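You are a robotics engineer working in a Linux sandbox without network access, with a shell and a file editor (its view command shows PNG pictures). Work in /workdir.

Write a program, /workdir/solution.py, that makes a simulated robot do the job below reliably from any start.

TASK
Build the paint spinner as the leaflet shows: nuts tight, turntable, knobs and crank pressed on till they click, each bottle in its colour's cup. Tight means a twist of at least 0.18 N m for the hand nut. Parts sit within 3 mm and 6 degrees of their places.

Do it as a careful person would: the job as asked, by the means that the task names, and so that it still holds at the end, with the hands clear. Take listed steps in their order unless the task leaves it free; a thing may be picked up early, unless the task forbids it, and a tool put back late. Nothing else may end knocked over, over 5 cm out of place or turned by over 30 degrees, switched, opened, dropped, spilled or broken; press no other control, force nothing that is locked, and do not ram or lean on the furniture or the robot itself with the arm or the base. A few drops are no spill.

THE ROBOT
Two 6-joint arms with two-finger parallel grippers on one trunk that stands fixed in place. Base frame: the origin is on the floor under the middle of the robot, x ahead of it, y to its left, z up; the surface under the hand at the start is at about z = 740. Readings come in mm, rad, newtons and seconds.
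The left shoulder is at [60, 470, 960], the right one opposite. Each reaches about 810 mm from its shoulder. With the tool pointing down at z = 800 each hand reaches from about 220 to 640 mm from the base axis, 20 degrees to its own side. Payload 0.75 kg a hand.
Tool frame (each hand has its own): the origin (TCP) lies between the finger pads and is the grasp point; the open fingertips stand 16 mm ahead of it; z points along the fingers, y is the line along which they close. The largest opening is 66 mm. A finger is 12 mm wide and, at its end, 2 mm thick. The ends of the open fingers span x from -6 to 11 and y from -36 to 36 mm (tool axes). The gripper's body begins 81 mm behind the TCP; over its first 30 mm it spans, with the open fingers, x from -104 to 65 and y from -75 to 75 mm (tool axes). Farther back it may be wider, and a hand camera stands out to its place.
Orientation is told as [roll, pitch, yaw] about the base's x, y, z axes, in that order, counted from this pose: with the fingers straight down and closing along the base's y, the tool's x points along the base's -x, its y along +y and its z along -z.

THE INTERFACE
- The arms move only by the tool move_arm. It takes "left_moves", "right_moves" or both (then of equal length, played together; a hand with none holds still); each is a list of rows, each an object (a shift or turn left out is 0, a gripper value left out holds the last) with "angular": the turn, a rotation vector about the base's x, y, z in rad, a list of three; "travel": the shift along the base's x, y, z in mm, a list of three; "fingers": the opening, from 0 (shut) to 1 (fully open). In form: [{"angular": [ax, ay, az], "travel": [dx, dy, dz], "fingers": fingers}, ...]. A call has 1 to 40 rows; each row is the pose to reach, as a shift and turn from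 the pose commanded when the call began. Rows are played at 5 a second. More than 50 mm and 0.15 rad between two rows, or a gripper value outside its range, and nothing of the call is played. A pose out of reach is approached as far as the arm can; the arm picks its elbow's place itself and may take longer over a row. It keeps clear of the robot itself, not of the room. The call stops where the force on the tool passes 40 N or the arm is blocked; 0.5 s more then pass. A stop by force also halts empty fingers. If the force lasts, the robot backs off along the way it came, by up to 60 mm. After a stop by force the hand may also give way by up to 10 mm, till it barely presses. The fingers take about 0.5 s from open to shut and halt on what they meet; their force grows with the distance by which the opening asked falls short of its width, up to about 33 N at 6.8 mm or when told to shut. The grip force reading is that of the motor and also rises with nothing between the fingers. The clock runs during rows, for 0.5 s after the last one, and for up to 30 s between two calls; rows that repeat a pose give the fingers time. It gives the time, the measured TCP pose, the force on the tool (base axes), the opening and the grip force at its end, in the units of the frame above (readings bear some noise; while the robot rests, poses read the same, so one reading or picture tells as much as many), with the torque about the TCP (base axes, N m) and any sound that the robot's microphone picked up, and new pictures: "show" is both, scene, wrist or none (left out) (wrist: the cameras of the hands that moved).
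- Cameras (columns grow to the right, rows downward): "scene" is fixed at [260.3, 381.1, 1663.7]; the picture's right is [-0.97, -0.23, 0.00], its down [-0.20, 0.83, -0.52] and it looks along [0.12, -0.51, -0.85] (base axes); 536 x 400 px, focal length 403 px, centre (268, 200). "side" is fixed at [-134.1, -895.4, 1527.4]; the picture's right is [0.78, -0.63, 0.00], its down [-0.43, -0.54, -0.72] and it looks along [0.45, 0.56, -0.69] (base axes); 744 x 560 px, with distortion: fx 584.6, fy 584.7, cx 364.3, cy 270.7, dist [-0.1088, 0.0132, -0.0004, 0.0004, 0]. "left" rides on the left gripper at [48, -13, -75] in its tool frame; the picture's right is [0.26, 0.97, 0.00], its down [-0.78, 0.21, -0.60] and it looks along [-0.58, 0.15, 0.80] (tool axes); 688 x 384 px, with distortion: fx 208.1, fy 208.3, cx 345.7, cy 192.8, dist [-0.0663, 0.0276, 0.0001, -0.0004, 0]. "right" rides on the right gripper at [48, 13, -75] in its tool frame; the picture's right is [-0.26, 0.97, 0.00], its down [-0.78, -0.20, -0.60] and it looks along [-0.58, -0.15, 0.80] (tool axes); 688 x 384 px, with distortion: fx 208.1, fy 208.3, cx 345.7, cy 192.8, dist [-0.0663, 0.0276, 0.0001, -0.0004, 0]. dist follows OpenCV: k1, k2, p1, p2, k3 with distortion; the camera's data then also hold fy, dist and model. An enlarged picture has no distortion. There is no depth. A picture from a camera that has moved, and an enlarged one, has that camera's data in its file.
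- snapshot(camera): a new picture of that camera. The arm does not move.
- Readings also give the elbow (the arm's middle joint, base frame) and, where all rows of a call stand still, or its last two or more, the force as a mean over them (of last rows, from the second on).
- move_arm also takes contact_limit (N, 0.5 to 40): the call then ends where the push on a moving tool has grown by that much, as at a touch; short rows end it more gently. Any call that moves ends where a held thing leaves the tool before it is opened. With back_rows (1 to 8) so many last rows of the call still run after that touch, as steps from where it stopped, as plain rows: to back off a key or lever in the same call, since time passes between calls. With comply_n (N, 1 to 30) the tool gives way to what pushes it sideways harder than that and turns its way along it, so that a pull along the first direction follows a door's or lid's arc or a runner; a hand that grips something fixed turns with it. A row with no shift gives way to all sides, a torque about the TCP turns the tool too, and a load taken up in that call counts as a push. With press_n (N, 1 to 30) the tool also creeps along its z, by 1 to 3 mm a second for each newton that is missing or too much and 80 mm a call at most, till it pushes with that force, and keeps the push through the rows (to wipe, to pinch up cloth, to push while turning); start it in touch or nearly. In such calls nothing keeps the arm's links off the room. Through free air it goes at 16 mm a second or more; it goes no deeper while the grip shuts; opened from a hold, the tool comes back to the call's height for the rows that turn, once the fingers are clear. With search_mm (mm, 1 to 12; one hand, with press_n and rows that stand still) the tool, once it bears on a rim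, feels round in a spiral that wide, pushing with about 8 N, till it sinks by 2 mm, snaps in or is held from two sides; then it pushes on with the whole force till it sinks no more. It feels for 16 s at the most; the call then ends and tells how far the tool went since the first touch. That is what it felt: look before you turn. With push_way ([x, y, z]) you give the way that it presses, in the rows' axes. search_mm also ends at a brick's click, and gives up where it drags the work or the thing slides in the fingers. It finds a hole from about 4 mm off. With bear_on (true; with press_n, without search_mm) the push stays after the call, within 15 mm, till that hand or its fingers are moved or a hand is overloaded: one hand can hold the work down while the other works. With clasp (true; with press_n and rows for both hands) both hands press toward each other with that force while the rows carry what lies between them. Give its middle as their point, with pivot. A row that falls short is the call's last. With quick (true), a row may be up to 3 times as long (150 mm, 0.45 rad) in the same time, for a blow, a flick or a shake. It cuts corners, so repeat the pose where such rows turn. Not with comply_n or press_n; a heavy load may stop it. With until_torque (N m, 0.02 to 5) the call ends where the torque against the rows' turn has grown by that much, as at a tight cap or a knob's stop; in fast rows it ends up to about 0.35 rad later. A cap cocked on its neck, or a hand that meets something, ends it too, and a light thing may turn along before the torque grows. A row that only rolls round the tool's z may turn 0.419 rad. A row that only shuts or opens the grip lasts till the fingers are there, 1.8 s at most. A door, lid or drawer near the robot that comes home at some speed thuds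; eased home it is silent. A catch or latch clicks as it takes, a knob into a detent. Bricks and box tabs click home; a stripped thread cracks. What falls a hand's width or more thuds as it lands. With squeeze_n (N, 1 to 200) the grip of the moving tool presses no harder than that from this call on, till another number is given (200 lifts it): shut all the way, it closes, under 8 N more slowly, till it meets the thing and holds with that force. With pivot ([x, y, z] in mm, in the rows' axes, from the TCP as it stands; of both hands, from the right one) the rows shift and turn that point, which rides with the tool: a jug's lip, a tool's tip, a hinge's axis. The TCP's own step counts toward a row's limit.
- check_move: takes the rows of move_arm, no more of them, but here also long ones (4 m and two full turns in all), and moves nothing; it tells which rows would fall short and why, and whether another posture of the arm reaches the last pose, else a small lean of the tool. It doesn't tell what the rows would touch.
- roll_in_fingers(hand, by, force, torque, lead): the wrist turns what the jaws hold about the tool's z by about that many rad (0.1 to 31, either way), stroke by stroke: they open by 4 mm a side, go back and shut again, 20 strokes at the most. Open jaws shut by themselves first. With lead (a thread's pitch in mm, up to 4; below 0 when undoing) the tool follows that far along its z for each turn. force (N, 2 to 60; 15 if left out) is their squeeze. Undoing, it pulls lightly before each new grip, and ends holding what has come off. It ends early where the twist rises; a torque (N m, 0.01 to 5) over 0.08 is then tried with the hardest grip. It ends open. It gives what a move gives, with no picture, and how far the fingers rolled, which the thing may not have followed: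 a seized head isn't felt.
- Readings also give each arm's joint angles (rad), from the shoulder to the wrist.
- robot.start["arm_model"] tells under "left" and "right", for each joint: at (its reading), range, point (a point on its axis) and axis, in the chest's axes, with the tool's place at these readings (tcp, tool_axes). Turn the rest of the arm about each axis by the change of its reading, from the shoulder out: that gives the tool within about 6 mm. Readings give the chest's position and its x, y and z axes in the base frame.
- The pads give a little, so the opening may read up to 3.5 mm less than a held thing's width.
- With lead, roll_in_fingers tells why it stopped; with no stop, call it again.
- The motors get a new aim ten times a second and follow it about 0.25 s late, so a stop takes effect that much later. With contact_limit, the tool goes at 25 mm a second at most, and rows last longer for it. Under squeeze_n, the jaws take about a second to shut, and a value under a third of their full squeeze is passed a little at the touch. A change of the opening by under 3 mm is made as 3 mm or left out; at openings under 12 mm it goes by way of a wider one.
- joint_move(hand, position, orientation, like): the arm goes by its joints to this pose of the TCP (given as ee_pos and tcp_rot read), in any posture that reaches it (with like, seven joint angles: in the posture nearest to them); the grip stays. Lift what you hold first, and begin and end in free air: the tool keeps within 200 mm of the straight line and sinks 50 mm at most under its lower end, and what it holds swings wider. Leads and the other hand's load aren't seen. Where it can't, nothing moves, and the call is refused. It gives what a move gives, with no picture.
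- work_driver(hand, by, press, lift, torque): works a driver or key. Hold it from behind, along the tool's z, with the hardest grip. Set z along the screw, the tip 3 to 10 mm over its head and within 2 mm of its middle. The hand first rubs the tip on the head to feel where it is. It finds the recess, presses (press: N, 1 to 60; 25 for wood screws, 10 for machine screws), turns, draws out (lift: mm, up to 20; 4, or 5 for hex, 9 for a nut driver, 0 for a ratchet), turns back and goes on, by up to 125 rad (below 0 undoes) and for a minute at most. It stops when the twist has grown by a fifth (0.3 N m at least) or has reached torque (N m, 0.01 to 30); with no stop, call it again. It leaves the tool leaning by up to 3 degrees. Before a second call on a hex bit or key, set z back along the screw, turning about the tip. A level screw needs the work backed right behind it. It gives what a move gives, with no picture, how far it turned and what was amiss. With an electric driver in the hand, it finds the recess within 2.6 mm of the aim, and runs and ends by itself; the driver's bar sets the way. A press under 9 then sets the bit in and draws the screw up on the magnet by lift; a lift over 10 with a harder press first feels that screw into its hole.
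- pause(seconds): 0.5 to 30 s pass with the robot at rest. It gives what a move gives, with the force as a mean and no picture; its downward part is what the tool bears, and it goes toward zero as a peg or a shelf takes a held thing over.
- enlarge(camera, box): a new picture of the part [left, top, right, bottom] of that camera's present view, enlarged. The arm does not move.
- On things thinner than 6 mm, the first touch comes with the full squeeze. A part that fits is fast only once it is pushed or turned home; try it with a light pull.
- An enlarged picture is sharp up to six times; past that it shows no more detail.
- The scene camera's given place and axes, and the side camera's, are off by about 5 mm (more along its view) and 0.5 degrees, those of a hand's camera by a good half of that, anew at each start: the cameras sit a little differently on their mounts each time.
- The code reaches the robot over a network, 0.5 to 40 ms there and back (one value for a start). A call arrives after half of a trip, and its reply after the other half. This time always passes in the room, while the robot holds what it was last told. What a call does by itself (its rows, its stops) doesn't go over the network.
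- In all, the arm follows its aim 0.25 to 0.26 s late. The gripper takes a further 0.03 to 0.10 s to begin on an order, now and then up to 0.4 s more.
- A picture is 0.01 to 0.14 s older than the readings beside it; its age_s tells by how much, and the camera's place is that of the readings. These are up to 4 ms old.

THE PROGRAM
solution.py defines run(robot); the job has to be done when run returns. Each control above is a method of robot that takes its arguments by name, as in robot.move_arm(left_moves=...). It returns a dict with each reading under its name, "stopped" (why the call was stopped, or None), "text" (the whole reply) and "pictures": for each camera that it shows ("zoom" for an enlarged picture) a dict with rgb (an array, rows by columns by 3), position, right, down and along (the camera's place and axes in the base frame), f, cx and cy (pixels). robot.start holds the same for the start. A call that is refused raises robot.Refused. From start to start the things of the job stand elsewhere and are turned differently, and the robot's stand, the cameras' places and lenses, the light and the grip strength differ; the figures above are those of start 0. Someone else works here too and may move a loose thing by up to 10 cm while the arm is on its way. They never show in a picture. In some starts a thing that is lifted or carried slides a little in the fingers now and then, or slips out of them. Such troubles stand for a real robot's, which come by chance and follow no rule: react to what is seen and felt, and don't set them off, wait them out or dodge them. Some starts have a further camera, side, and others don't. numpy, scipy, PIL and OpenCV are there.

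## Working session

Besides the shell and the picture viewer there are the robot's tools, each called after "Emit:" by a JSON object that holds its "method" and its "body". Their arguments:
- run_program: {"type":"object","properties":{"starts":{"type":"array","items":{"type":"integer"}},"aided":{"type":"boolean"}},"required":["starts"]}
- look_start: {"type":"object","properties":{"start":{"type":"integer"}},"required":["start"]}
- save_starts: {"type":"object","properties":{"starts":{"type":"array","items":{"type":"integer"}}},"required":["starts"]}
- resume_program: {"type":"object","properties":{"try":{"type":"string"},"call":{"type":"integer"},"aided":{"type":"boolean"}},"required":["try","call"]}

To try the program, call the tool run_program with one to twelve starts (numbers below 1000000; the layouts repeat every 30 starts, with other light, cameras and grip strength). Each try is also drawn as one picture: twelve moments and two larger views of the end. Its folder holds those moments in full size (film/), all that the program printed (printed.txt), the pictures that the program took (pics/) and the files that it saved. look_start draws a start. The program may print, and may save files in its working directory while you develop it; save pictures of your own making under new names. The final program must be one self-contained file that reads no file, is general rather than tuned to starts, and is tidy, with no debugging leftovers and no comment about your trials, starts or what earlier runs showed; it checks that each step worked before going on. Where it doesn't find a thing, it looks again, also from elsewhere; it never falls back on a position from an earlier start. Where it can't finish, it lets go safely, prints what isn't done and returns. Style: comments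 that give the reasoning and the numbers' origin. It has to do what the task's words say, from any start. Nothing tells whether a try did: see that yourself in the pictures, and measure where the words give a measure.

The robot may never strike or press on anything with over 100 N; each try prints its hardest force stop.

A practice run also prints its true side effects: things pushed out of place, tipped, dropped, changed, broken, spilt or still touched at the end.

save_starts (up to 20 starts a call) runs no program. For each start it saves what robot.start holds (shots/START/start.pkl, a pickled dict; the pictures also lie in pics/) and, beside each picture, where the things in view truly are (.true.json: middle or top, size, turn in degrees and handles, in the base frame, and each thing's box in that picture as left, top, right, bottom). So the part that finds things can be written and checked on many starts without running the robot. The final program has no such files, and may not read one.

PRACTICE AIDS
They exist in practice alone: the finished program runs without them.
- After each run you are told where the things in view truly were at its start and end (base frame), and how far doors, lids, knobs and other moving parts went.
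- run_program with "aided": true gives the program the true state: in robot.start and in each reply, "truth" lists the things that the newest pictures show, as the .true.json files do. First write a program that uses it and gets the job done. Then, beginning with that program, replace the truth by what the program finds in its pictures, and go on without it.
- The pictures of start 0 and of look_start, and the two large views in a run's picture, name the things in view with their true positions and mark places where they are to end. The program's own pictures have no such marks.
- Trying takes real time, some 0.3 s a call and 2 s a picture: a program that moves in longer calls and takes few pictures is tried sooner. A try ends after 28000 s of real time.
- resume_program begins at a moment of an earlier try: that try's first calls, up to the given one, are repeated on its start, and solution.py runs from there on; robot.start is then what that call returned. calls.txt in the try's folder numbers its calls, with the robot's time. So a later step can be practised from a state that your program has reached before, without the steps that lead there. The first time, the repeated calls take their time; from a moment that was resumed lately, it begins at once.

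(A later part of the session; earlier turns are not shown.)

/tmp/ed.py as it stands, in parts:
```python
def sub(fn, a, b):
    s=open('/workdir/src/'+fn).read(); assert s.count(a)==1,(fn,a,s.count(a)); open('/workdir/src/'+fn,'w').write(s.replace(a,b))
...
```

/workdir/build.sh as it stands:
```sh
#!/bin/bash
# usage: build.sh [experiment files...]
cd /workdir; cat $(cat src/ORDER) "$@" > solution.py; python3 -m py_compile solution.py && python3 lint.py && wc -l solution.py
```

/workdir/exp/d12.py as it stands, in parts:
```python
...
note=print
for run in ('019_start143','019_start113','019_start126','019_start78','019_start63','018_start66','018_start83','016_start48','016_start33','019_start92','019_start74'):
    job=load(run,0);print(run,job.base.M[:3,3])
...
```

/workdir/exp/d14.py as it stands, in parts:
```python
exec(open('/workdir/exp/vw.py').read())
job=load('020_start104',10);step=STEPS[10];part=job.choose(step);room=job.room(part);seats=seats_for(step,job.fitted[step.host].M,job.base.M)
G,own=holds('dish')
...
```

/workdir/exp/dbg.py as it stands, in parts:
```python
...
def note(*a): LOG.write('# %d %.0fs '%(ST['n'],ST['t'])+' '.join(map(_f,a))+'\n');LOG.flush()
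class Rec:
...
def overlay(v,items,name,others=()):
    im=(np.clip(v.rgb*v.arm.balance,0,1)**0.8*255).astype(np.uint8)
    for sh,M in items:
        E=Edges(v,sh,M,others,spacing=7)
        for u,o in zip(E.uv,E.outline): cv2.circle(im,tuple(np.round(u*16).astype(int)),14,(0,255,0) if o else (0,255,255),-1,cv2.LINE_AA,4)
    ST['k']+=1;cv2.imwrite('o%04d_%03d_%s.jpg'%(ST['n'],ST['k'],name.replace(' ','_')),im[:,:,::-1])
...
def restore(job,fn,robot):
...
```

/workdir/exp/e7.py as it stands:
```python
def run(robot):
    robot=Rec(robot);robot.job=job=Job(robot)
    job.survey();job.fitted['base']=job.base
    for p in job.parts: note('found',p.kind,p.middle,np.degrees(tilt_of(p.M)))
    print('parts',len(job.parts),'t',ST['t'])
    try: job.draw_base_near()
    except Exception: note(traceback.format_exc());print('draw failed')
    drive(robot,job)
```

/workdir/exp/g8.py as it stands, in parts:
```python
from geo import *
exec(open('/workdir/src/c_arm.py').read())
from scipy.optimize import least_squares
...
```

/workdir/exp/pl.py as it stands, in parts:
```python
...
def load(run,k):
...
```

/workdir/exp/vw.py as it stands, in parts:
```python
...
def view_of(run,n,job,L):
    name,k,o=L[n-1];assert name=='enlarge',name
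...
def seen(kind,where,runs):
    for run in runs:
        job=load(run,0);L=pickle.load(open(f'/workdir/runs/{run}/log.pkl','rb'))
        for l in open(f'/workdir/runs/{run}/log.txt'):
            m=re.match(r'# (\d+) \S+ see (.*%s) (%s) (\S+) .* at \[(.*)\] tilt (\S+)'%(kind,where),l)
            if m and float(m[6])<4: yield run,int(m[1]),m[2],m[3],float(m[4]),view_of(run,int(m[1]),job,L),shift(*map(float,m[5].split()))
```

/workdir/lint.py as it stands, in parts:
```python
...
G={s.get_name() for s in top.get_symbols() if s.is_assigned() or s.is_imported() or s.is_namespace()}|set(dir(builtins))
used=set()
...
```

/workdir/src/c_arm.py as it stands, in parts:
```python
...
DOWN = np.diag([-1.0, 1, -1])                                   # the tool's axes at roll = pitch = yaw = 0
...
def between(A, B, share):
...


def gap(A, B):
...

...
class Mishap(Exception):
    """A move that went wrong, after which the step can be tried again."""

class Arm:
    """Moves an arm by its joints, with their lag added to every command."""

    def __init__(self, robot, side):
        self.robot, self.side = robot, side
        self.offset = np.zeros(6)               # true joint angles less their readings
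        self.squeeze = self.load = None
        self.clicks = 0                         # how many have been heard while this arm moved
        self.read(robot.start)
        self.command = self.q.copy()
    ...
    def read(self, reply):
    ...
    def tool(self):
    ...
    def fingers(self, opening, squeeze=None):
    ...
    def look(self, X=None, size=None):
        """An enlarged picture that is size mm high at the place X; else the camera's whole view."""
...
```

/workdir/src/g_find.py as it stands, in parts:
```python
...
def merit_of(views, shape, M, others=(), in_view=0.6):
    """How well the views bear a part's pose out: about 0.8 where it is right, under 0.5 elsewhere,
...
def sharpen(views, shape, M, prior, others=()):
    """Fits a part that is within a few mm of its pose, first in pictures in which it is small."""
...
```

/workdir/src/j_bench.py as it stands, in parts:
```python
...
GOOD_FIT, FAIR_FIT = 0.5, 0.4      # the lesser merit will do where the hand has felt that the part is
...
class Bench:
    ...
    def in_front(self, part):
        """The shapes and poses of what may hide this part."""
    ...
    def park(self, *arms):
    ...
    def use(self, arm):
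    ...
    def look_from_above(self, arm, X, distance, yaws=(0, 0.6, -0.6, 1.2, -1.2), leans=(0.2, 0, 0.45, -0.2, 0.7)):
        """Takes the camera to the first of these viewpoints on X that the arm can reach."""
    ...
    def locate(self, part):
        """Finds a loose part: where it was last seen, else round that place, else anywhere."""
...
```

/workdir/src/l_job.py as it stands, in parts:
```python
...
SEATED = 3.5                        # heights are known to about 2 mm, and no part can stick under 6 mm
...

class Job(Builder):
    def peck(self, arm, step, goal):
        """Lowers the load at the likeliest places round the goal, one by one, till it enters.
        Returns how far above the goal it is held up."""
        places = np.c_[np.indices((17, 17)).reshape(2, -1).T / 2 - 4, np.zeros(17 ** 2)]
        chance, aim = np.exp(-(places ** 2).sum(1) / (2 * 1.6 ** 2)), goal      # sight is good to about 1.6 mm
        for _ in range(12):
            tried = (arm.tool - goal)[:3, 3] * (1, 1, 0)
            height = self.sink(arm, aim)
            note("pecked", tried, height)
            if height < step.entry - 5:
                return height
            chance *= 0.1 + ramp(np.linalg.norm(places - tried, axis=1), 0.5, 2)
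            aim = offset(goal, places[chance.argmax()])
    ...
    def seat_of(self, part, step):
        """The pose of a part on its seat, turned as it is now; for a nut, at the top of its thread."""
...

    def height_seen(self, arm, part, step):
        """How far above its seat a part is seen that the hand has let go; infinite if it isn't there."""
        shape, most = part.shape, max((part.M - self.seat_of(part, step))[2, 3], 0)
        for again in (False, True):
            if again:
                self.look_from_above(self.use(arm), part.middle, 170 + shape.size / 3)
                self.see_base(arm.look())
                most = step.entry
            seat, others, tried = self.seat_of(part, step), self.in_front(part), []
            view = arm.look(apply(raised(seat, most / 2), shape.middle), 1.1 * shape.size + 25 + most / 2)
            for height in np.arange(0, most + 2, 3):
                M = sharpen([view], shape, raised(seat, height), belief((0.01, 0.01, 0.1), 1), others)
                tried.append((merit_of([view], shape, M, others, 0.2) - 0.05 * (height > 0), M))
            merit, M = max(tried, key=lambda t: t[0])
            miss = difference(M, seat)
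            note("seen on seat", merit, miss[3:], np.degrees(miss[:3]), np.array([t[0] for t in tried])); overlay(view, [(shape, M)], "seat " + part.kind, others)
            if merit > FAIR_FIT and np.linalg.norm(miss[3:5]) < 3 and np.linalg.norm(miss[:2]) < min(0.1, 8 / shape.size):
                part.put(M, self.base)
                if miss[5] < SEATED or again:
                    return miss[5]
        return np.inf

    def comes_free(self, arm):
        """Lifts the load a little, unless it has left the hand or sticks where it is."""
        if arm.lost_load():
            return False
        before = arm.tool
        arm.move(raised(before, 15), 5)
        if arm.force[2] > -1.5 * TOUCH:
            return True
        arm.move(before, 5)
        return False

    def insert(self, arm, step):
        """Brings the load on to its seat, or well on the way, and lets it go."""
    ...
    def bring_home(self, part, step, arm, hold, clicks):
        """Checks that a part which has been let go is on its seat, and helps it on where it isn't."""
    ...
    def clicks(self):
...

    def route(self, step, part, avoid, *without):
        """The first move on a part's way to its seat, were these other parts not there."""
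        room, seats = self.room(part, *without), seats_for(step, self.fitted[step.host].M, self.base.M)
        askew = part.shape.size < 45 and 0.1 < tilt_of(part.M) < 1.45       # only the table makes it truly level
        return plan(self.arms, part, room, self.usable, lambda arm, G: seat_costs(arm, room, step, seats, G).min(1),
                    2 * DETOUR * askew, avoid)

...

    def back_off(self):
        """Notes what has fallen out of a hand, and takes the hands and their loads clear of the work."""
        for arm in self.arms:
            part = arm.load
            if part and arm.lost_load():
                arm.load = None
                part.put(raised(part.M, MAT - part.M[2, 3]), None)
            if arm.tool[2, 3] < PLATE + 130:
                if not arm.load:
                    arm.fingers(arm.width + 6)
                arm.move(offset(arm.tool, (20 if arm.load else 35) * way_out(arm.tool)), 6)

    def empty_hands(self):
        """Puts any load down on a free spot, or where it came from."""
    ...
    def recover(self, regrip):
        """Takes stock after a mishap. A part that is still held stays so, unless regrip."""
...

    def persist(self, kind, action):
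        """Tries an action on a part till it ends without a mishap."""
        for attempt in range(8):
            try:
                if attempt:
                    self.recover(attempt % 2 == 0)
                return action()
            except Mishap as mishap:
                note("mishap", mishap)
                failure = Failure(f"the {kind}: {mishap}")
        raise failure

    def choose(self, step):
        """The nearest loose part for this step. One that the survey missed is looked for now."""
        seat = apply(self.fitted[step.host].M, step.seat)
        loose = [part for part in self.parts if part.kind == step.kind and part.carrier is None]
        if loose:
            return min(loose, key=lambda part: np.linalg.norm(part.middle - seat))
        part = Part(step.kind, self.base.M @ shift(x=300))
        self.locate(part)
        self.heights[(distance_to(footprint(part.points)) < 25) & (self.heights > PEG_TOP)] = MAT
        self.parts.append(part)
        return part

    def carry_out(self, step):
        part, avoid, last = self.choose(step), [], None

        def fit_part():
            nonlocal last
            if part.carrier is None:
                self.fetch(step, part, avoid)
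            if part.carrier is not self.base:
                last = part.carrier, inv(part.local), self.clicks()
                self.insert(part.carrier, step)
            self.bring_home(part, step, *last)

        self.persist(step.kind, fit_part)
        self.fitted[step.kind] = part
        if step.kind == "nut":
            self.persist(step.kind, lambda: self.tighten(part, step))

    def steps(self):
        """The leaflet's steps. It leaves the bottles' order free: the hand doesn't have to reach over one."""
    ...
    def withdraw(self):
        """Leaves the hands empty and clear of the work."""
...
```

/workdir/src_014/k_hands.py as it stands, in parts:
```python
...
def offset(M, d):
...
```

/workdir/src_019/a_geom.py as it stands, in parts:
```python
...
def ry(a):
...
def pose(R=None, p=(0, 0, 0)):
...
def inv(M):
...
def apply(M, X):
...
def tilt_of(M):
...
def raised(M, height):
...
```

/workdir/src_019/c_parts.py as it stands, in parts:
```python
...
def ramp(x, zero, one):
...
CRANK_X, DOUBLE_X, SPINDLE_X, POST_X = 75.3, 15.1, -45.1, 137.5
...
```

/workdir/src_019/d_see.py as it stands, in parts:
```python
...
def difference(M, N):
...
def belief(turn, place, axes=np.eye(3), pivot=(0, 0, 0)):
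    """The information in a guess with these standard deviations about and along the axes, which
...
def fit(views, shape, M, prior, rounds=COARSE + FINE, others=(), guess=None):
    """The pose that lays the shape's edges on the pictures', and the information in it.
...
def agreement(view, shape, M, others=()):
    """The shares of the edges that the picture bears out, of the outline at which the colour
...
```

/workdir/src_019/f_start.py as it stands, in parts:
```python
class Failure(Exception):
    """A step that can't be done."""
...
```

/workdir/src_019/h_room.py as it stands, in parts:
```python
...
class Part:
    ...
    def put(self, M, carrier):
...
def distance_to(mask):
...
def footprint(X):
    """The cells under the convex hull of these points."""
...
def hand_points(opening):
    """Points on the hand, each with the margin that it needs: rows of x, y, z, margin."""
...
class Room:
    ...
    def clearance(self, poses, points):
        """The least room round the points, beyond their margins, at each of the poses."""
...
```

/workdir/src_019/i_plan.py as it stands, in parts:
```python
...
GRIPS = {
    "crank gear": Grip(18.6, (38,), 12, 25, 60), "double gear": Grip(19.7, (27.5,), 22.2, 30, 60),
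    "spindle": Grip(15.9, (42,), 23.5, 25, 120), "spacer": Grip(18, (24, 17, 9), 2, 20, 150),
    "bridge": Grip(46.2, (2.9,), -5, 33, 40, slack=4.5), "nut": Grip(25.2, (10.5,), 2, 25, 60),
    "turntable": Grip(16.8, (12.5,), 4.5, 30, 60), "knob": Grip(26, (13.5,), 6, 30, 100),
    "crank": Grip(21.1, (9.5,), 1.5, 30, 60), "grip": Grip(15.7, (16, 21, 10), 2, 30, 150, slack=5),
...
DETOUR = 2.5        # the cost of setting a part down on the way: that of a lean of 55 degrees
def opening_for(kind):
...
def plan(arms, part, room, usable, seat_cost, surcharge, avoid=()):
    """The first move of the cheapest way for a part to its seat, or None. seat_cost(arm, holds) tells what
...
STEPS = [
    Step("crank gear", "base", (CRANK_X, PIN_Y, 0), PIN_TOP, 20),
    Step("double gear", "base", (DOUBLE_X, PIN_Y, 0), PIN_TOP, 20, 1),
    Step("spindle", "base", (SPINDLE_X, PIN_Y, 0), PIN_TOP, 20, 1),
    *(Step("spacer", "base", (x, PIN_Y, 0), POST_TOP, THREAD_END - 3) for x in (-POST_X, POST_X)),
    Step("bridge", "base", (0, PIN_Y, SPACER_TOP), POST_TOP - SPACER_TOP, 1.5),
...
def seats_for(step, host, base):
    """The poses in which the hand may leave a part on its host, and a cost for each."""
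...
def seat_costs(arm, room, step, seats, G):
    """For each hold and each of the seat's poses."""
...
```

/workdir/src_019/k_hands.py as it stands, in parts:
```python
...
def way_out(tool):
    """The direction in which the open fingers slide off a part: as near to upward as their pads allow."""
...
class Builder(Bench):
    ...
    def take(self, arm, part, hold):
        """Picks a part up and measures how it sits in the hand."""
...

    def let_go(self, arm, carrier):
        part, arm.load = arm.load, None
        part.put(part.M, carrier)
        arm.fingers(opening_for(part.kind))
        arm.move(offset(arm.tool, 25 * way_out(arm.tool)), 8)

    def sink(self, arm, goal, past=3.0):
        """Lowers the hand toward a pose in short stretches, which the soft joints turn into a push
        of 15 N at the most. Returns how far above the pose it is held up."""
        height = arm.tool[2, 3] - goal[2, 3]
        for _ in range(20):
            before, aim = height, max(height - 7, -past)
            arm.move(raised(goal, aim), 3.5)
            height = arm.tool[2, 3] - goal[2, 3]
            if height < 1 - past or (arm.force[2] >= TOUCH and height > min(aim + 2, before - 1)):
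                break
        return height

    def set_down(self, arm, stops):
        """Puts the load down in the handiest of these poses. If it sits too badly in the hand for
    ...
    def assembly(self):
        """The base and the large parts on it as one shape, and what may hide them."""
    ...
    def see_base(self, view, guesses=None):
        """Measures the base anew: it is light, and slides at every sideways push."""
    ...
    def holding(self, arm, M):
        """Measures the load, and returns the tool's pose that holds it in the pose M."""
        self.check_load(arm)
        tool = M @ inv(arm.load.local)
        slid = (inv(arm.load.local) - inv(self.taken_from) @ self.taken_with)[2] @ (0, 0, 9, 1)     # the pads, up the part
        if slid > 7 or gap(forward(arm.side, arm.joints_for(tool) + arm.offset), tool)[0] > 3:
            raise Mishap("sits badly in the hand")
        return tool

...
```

View /workdir/v/a.jpg

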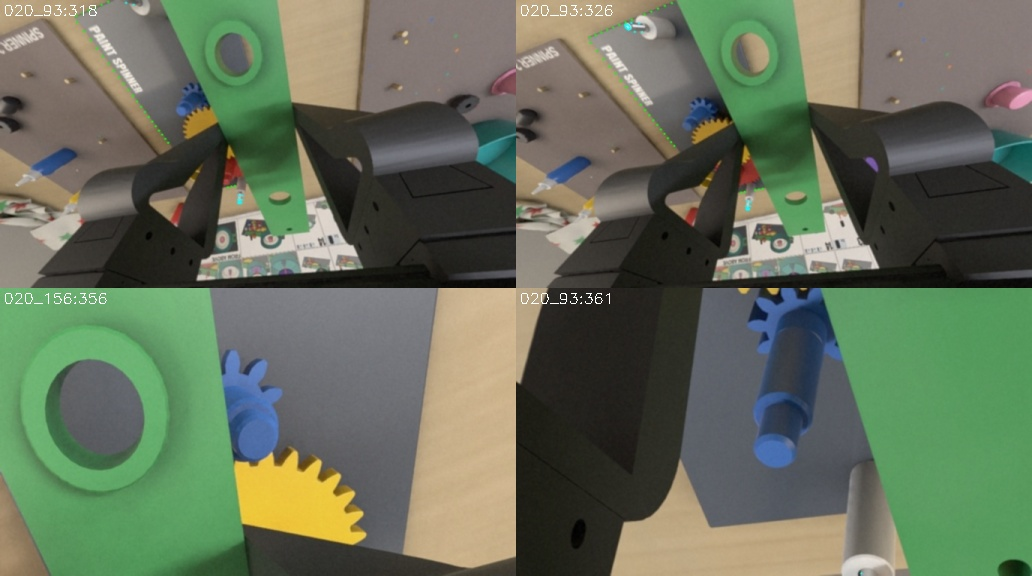

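```bash
cd /workdir && grep -n "def agreement" -A22 src/d_see.py; grep -n "class View" -A32 src/d_see.py; cat > exp/d15.py <<'EOF'
exec(open('/workdir/exp/vw.py').read())
for run,ck,n,kind in (('020_start93',5,317,'bridge'),('020_start93',5,325,'bridge'),('020_start156',5,355,'bridge'),('020_start60',5,290,'bridge'),('020_start173',16,1453,None),('018_start66',11,969,None),('020_start104',1,153,None),('020_start156',7,780,None),('019_start63',16,1559,None)):
    job=load(run,ck);L=pickle.load(open(f'/workdir/runs/{run}/log.pkl','rb'))
    v=view_of(run,n,job,L);arm=v.arm
    if kind:
        part=job.choose(job.steps()[ck])
        l=[l for l in open(f'/workdir/runs/{run}/log.txt') if 'see bridge check_load' in l and int(l.split()[1])>n][0]
        p=list(map(float,re.search(r'at \[(.*)\]',l)[1].split()));part.put(pose(job.base.M[:3,:3],p),arm);arm.load=part;v=view_of(run,n,job,L)
    whole,others=job.assembly();prior=belief((0.006,0.006,0.03),(6,6,1.5))
    M=sharpen([v],whole,fit([v],whole,job.base.M,prior,(6,),others)[0],prior,others)
    print(run,ck,np.array(agreement(v,whole,M,others)),merit_of([v],whole,M,others,0.15),difference(M,job.base.M)[3:])
EOF
python3 exp/d15.py
```

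```text
224:def agreement(view, shape, M, others=()):
225-    """The shares of the edges that the picture bears out, of the outline at which the colour
226-    ends, and of the shape that is in view."""
227-    edges = Edges(view, shape, M, others)
228-    if edges.outline.sum() < 6:
229-        return 0.0, 0.0, 0.0
230-    slack = np.clip(0.45 * view.scale(M[:3, 3]), 0.9, 2.5)
231-    found, weight = edges.by_gradient(view, 3)
232-    inner, outer = view.colours_at(edges.names, edges.across([-1.2 - slack, 1.2 + slack]))[edges.outline].T
233-    borne_out = (abs(found) < slack) * (weight > 0) * ramp(edges.along_grain(view, edges.uv), 0, 0.5)
234-    return np.mean(borne_out), np.mean(inner - outer), edges.share
235-
236-
237-def swing_into_place(view, shape, M, angle):
238-    """Tries turns of the camera up to this angle, and moves the shape to where its colours fit best."""
239-    edges = Edges(view, shape, M, spacing=9)
240-    if edges.outline.sum() < 6:
241-        return M
242-    gap = max(0.12 * angle * view.f, 2)
243-    rays, names = view.rays(edges.across([-gap, gap]))[edges.outline], edges.names[edges.outline]
244-    x, y, z = np.meshgrid(*(np.linspace(-angle, angle, n) for n in (15, 15, 5)))
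245-    sight = swing(view.pose[:3, 2], unit(M[:3, 3] - view.eye)) @ view.pose[:3, :3]
246-    turns = Rotation.from_rotvec(np.c_[x.ravel(), y.ravel(), z.ravel()] @ sight.T).as_matrix()
22:class View:
23-    """An enlarged (and so undistorted) picture from a hand's camera."""
24-
25-    def __init__(self, picture, arm):
26-        self.arm, self.opening, self.q = arm, arm.width, arm.q
27-        self.f, self.centre = picture["f"], np.array([picture["cx"], picture["cy"]]) - 0.5
28-        self.raw = picture["rgb"]
29-        self.size = np.array(self.raw.shape[1::-1])
30-        self.maps = {}                  # what has been worked out from the picture so far
31-        self.update()
32-
33-    @property
34-    def rgb(self):
35-        if "rgb" not in self.maps:
36-            self.maps["rgb"] = cv2.GaussianBlur(self.raw.astype(np.float32), (0, 0), 0.8)
37-        return self.maps["rgb"]
38-
39-    def update(self):
40-        """Places the camera by the arm's present calibration, and marks what the fingers hide."""
41-        self.tool = forward(self.arm.side, self.q + self.arm.offset)
42-        self.pose = self.tool @ self.arm.mount
43-        self.eye = self.pose[:3, 3]
44-        self.hidden = np.zeros(self.rgb.shape[:2], np.uint8)
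45-        doubt = np.r_[np.eye(3), -np.eye(3)] * self.arm.mount_doubt
46-        for heights in zip(FINGER[:-1, 0], FINGER[1:, 0]):
47-            for X in finger_points(self.opening, heights):
48-                uv = self.project(apply(self.tool, (X[:, None] + doubt).reshape(-1, 3)))
49-                cv2.fillConvexPoly(self.hidden, cv2.convexHull(np.clip(uv, -2e4, 2e4).astype(np.int32)), 1)
50-
51-    def shrunk(self, factor):
52-        """The same view with so many times fewer pixels each way."""
53-        if factor <= 1:
54-            return self
020_start93 5 [0.39 0.1  0.44] 0.2625698111431408 [ 0.2   1.77 -2.08]
020_start93 5 [0.73 0.09 0.47] 0.42152153800189335 [-0.4  -0.7  -2.03]
020_start156 5 [0.8  0.29 0.66] 0.5903269744086376 [-0.71 -0.77 -1.58]
020_start60 5 [0.86 0.24 0.39] 0.5857475049402546 [-0.33  0.95  0.28]
020_start173 16 [0.44 0.28 0.82] 0.40600660399785315 [-0.2   1.75  1.08]
018_start66 11 [0.4  0.44 0.77] 0.4887457592523524 [-0.42  1.52 -1.5 ]
020_start104 1 [0.38 0.31 0.64] 0.38956327770945154 [0.23 0.14 0.48]
020_start156 7 [0.68 0.33 0.56] 0.5512022033545121 [1.09 3.08 0.49]
019_start63 16 [0.61 0.34 0.68] 0.526857390522782 [-0.05 -0.4  -0.35]
```

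```bash
cd /workdir && rm -rf src_020 && cp -r src src_020 && cat > /tmp/i.py <<'EOF'
exec(open('/workdir/exp/ed.py').read())
between('k_hands.py','    def let_go(','    def sink(','''    def let_go(self, arm, carrier):
        """Opens the hand wide where there is room, and draws it off: it wanders by some mm as it
        rises, and a finger that brushed the part would take it along."""
        part, room, opening = arm.load, self.room(), opening_for(arm.load.kind)
        arm.load = None
        part.put(part.M, carrier)
        roomy = [more for more in (5, 10) if room.clearance(arm.tool[None], hand_points(opening + more))[0] > 1]
        arm.fingers(opening if GRIPS[part.kind].radius else opening + max(roomy, default=0))
        clear = offset(arm.tool, 25 * way_out(arm.tool))
        arm.move(clear, 8)
        if gap(arm.tool, clear)[0] > 8:
            arm.move(clear, 8)

''')
sub('c_arm.py','''class Arm:
''','''class BadHold(Mishap):
    """One that only a new hold can mend."""


class Arm:
''')
s=open('/workdir/src/k_hands.py').read();assert s.count('raise Mishap("sits badly in the hand")')==2
open('/workdir/src/k_hands.py','w').write(s.replace('raise Mishap("sits badly in the hand")','raise BadHold("sits badly in the hand")'))
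between('l_job.py','    def height_seen(','    def comes_free(','''    def height_seen(self, arm, part, step):
        """How far above its seat a part is seen that the hand has let go; infinite if it isn't there.
        The bridge may hang on either post, and its ends only show from farther up."""
        shape, long = part.shape, step.kind == "bridge"
        most = max((part.M - self.seat_of(part, step))[2, 3], 0)
        for from_above in (False, True)[long:]:
            if from_above:
                self.look_from_above(self.use(arm), part.middle, 170 + shape.size / 3)
                self.see_base(arm.look())
                most = step.entry
            seat, others, tried = self.seat_of(part, step), self.in_front(part), []
            view = arm.look(apply(raised(seat, most / 2), shape.middle), 1.1 * shape.size + 25 + most / 2)
            for height, tip in product(np.arange(0, most + 2, 3), (0, -1, 1) if long else [0]):
                guess = raised(seat, height) @ pose(ry(tip * min(height, most - height) / POST_X))
                M = sharpen([view], shape, guess, belief((0.01, 0.01, 0.1), 1), others)
                tried.append((merit_of([view], shape, M, others, 0.2) - 0.05 * (height > 0), M))
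            merit, M = max(tried, key=lambda t: t[0])
            miss = difference(M, seat)
            level = np.linalg.norm(miss[:2]) < (0.1 if long else min(0.1, 8 / shape.size))
            note("seen on seat", merit, miss[3:], np.degrees(miss[:3]), np.array([t[0] for t in tried])); overlay(view, [(shape, M)], "seat " + part.kind, others)
            if merit > FAIR_FIT and np.linalg.norm(miss[3:5]) < 3 and level:
                part.put(M, self.base)
                if miss[5] < SEATED or from_above:
                    return miss[5]
        return np.inf

''')
between('l_job.py','    def persist(','    def choose(','''    def persist(self, kind, action):
        """Tries an action on a part till it ends without a mishap; a hold gets two tries at most."""
        regrip = True
        for attempt in range(10):
            try:
                if attempt:
                    self.recover(regrip)
                return action()
            except Mishap as mishap:
                note("mishap", mishap)
                failure, regrip = Failure(f"the {kind}: {mishap}"), isinstance(mishap, BadHold) or not regrip
        raise failure

''')
between('l_job.py','    def route(','    def back_off(','''    def route(self, step, part, *without):
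        """The first move on a part's way to its seat, were these other parts not there."""
        room, seats = self.room(part, *without), seats_for(step, self.fitted[step.host].M, self.base.M)
        askew = part.shape.size < 45 and 0.1 < tilt_of(part.M) < 1.45       # only the table makes it truly level

        def seat_cost(arm, G):
            worry = sum(2 * ramp(np.linalg.norm(G[:, 2, :3] - move.hold[2, :3], axis=1), 0.8, 0.2)
                        for move in self.misfits if move.arm is arm)
            return seat_costs(arm, room, step, seats, G).min(1) + worry

        return plan(self.arms, part, room, self.usable, seat_cost, 2 * DETOUR * askew, self.missed)

    def make_way(self, step, part):
        """Puts another loose part aside, the smallest that opens a way for this one."""
        loose = [other for other in self.parts if other.carrier is None and other is not part]
        for other in sorted(loose, key=lambda other: other.shape.size):
            if way := self.route(step, part, other):
                self.locate(other)
                needed = [other.points] + [apply(M, part.shape.points) for M in (part.M, way.stop) if M is not None]
                elsewhere = self.usable & (distance_to(np.any([footprint(X) for X in needed], axis=0)) > 20)
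                if move := plan(self.arms, other, self.room(other), elsewhere, lambda arm, G: np.zeros(len(G)), np.inf):
                    note("make way", other.kind, move.arm.side, move.stop[:3, 3])
                    self.take(move.arm, other, move.hold)
                    return self.set_down(move.arm, [move.stop])
        raise Mishap("is out of reach")

    def fetch(self, step, part):
        """Gets a part into a hand in a hold that suits its seat, by way of stops if need be."""
        self.empty_hands()
        for _ in range(5):
            self.locate(part)
            move = self.route(step, part)
            if not move:
                self.make_way(step, part)
                continue
            note("plan", step.kind, move.cost, move.arm.side, np.degrees(tilt_of(part.M)), np.degrees(tilt_of(move.hold @ pose(DOWN))),
                 move.hold[:3, 3], move.stop if move.stop is None else move.stop[:3, 3])
            self.missed.append(part.M @ move.hold)
            self.take(move.arm, part, move.hold)
            self.missed.pop()
            if move.stop is None:
                return self.misfits.append(move)        # as it will have been, should the part be fetched again
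            self.set_down(move.arm, [move.stop])
        raise Mishap("was put down again and again")

''')
sub('l_job.py','''class Job(Builder):
''','''class Job(Builder):
    def __init__(self, robot):
        super().__init__(robot)
        self.missed, self.misfits = [], []      # this step's grasps that failed, and its moves that didn't seat the part

''')
sub('l_job.py','''        part, avoid, last = self.choose(step), [], None
''','''        part, last = self.choose(step), None
        self.missed, self.misfits = [], []
''')
sub('l_job.py','self.fetch(step, part, avoid)','self.fetch(step, part)')
EOF
python3 /tmp/i.py && ./build.sh exp/dbg.py exp/e7.py && cat > exp/d16.py <<'EOF'
exec(open('/workdir/exp/vw.py').read())
for run,ck in (('020_start104',10),('019_start143',5),('020_start93',5),('020_start156',7)):
    job=load(run,ck);step=job.steps()[ck];part=job.choose(step);job.missed,job.misfits=[],[]
    for k in range(4):
        m=job.route(step,part);print(run,'%.2f'%m.cost,m.arm.side,m.hold[2,:3],m.hold[:3,3],m.stop is not None and m.stop[:3,3])
        if m.stop is not None: break
        job.misfits.append(m)
EOF
python3 exp/d16.py; awk '/CHECKPOINT 7$/,/CHECKPOINT 8$/' runs/020_start156/log.txt | grep -E '^# .*(plan|over|sunk|searched|mishap)' | cut -c1-140 | head -8; exp/s2.sh 020 173 108 93 97 60 109 112 111 99 | cut -c1-200; grep -h "mishap" runs/020_start156/log.txt | head -2;  grep -B12 -m1 "mishap" runs/020_start156/log.txt | cut -c1-170
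```

```text
2607 solution.py
020_start104 2.65 left [-0.24 -0.71 -0.66] [-3.7  58.98 18.72] False
020_start104 3.31 left [-0.   -0.71 -0.71] [59.29 -0.46 18.99] [500.  56. 746.]
019_start143 4.58 right [-0.34  0.   -0.94] [-22.53   0.    12.77] False
019_start143 6.58 right [-0.34  0.   -0.94] [-22.53   0.    12.77] False
019_start143 8.58 right [-0.34  0.   -0.94] [-22.53   0.    12.77] False
019_start143 10.58 right [-0.34  0.   -0.94] [-22.53   0.    12.77] False
020_start93 0.03 right [-0. -0. -1.] [ 1. -0. 11.] False
020_start93 2.01 right [-0.34 -0.   -0.94] [-2.53 -0.   12.77] False
020_start93 3.24 right [ 0.17 -0.   -0.98] [-17.42   0.    11.8 ] False
020_start93 4.87 right [ 0.5   0.   -0.87] [-6.33  0.   11.86] False
020_start156 3.70 left [ 0.17  0.   -0.98] [ 2.25 -1.05 18.8 ] [316.  52. 746.]
# 655 1050s plan nut 3.75 left 9.55 10.00 [ 2.43 -1.22 20.17] [316.  52. 746.]
# 679 1096s plan nut 0.95 right 0.03 30.00 [ 2.83 -3.16 19.86] None
# 701 1124s over [ 0.68 -0.16 22.11] [ 0.29  0.02 -0.28]
# 702 1126s sunk 22.08 [1.81 0.91]
# 703 1143s searched 17.30
# 705 1145s mishap won't go on
# 723 1169s over [ 2.55  0.76 24.75] [ 0.33 -0.48  0.01]
# 724 1171s sunk 22.32 [2.4  0.49]
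== 173
 !stoppedinrow
1@166 P:doubl su13 tu13 tu13 tu12 tu13 tu9 SEEN0.77 SEEN0.84 su7 tu1 SEEN0.80
== 108
0@119 P:crank su28 se-1 SEEN0.23 SEEN0.82
7@533 P:nut su6 SEEN0.81 !wasn'tbetweenthe
8@1028 P:guard su2 su-0 SEEN0.95
9@1090 P:turnt P:turnt su10 se1 pr SEEN0.95
== 93
5@299 P:bridg !lostsightof* P:bridg su-1 SEEN0.90
9@1102 P:turnt P:turnt su2 pr SEEN0.91
14@1380 P:blue !can'tbeseen su-1 SEEN0.69
== 97
7@597 P:nut su5 SEEN0.85 !stoppedinrow
8@860 P:guard !sitsbadlyin* P:guard su1 su-0 su-2 su-1 !won'tgoon su7 su2 SEEN0.98
9@1007 P:turnt P:turnt su2 pr SEEN0.89
== 60
8@962 P:guard P:guard su1 su-0 SEEN0.94
== 109
6@329 P:nut P:nut !wasn'tbetweenthe P:nut su15 se7 SEEN0.98
7@632 P:nut su4 SEEN0.74 !stoppedinrow
== 112
11@966 P:knob !wasn'tbetweenthe P:knob su15 se1 pr SEEN0.95
== 111
8@875 P:guard su-0 su9 su-1 su1 !won'tgoon su-0 SEEN0.83
14@1206 P:red su12 !hastippedin su5 SEEN0.81
== 99
4@272 P:space !isn'twhereit P:space su-1 SEEN0.94
6@370 P:nut !blockedthefingers P:nut !blockedthefingers P:nut P:nut su15 se6 SEEN0.74
8@821 P:guard !blockedthefingers P:guard P:guard su-1 SEEN0.92
13@1075 P:grip P:grip !sitsbadlyin* P:grip su1 pr SEEN0.83
# 112 207s mishap stopped in row 11 (right hand): the held thing left the tool; the commanded pose is now the measured one
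# 213 346s mishap isn't where it was
# 100 154s draw base 700.43 668.45 [-27.71 -16.     0.  ]
101 185s l travel<park r4 [ 4.9 -1.6 82.4] p[ 292.2  392.1 1111.6] F[-4.  1. -4.] M[ 0.   -0.04 -0.01] w66.0 g0   
102 188s l swing_to<travel r10 [-32.1 193.3  -3.3] p[ 263.9  581.5 1107.8] F[3. 2. 3.] M[0.   0.14 0.02] w66.0 g0   
103 192s r swing_to<travel r18 [257.8 414.4 -21.7] p[ 512.1 -165.5 1091.7] F[-2. -2. -1.] M[-0.01  0.02 -0.01] w66.0 g0   
104 196s r travel<hover_over r15 [  45.9   33.6 -270.8] p[ 554.1 -136.8  818.7] F[-6. -4.  1.] M[-0.07  0.13  0.03] w66.0 g0   
# 106 196s see base see_host 0.84 d [-0.28  0.04 -0.12] [ 0.06  1.   -0.49]
107 198s r fingers<hover_over r1 [0. 0. 0.] p[ 555.7 -135.2  819.5] F[-5. -3.  1.] M[ 0.02 -0.13 -0.01] w24.0 g0 {'squeeze_n': 20}  
108 199s r approach<slide_base r1 [-1.6  0.3 -9.5] p[ 553.8 -134.8  810. ] F[-5. -4.  0.] M[ 0.05 -0.04 -0.02] w24.0 g0   
109 200s r approach<slide_base r5 [ -1.1  -4.4 -14.9] p[ 553.2 -135.9  799.1] F[1. 1. 2.] M[-0.07  0.1  -0.04] w24.0 g0   
110 202s r slide_base<<lambda> r7 [  0.5   0.3 -23.4] p[ 553.8 -135.8  776.1] F[1. 1. 1.] M[-0.07  0.12 -0.02] w24.0 g0   
111 204s r fingers<slide_base r1 [0. 0. 0.] p[ 553.9 -136.4  774.8] F[-1. -0.  2.] M[ 0.01  0.01 -0.01] w5.8 g18   
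112 207s r slide_base<<lambda> r11 [-23.2 -11.2  21.4] p[ 526.4 -153.8  771.6] F[ 6.  4. -2.] M[ 0.07 -0.1   0.  ] w0.0 g24  stopped in row 11 (right hand): the held thin
# 112 207s mishap stopped in row 11 (right hand): the held thing left the tool; the commanded pose is now the measured one
```

```bash
cd /workdir; cat > exp/r.py <<'EOF'
def run(robot):
    robot=Rec(robot);robot.job=job=Job.__new__(Job);restore(job,'/workdir/runs/020_start203/ck_6.pkl',robot)
    job.missed,job.misfits=[],[]
    part=job.fitted['bridge'];step=STEPS[5];arm=job.right;hold=inv(job.taken_from)@job.taken_with
    arm.force=np.zeros(3)
    job.park(arm)
    last=[arm,hold,0]
    def fit_part():
        if part.carrier is None: job.fetch(step,part)
        if part.carrier is not job.base:
            last[:]=part.carrier,inv(part.local),job.clicks();job.insert(part.carrier,step)
        job.bring_home(part,step,*last)
    try: job.persist('bridge',fit_part)
    except Exception: note(traceback.format_exc())
    job.withdraw()
EOF
./build.sh exp/dbg.py exp/r.py
```

```text
2614 solution.py
```

Emit:
{"method": "resume_program", "body": {"try": "020_start203", "call": 368}}

```text
start 203: the program ran to its end; ended at 940 s after 192 calls; force stops 0; side effects: none; picture: runs/021_start203/film.png
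truly, at the start (base frame, mm): spinner base middle [567.0, -95.0, 771.0], turned -20.0 degrees; crank gear middle [710.0, -351.0, 776.0], turned -173.0 degrees; double gear middle [541.0, -342.0, 762.0], turned -86.0 degrees; spindle gear middle [466.0, 109.0, 778.0], turned 158.0 degrees; spacer middle [406.0, 98.0, 763.0], turned 97.0 degrees; spacer middle [455.0, -286.0, 763.0], turned -88.0 degrees; gear bridge middle [605.0, -506.0, 762.0], turned -3.0 degrees; splash guard middle [636.0, 298.0, 768.0], turned 175.0 degrees; paper dish middle [484.0, 337.0, 753.0], turned 2.0 degrees; squeeze bottle middle [801.0, -378.0, 778.0], turned -177.0 degrees; squeeze bottle middle [637.0, -432.0, 783.0], turned -86.0 degrees; squeeze bottle middle [588.0, -435.0, 783.0], turned -36.0 degrees; hand nut middle [340.0, 202.0, 747.0], turned -14.0 degrees; hand nut middle [432.0, -360.0, 753.0], turned 94.0 degrees; crank middle [440.0, -409.0, 756.0], turned -157.0 degrees; crank grip middle [411.0, -489.0, 754.0], turned -84.0 degrees
truly, at the end (base frame, mm): spinner base middle [549.0, -108.0, 771.0], turned -20.0 degrees; crank gear middle [623.0, -124.0, 779.0], turned -116.0 degrees; double gear middle [567.0, -104.0, 765.0], turned -55.0 degrees; spindle gear middle [511.0, -83.0, 781.0], turned -167.0 degrees; spacer middle [424.0, -53.0, 766.0], turned 46.0 degrees; spacer middle [682.0, -145.0, 766.0], turned 41.0 degrees; gear bridge middle [564.0, -100.0, 817.0], turned -20.0 degrees; splash guard middle [636.0, 298.0, 768.0], turned 175.0 degrees; paper dish middle [484.0, 337.0, 753.0], turned 2.0 degrees; squeeze bottle middle [801.0, -378.0, 778.0], turned -177.0 degrees; squeeze bottle middle [638.0, -432.0, 783.0], turned -86.0 degrees; squeeze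 bottle middle [588.0, -434.0, 783.0], turned -36.0 degrees; hand nut middle [340.0, 202.0, 747.0], turned -14.0 degrees; hand nut middle [432.0, -359.0, 753.0], turned 94.0 degrees; crank middle [441.0, -409.0, 756.0], turned -157.0 degrees; crank grip middle [413.0, -488.0, 754.0], turned 5.0 degrees
```

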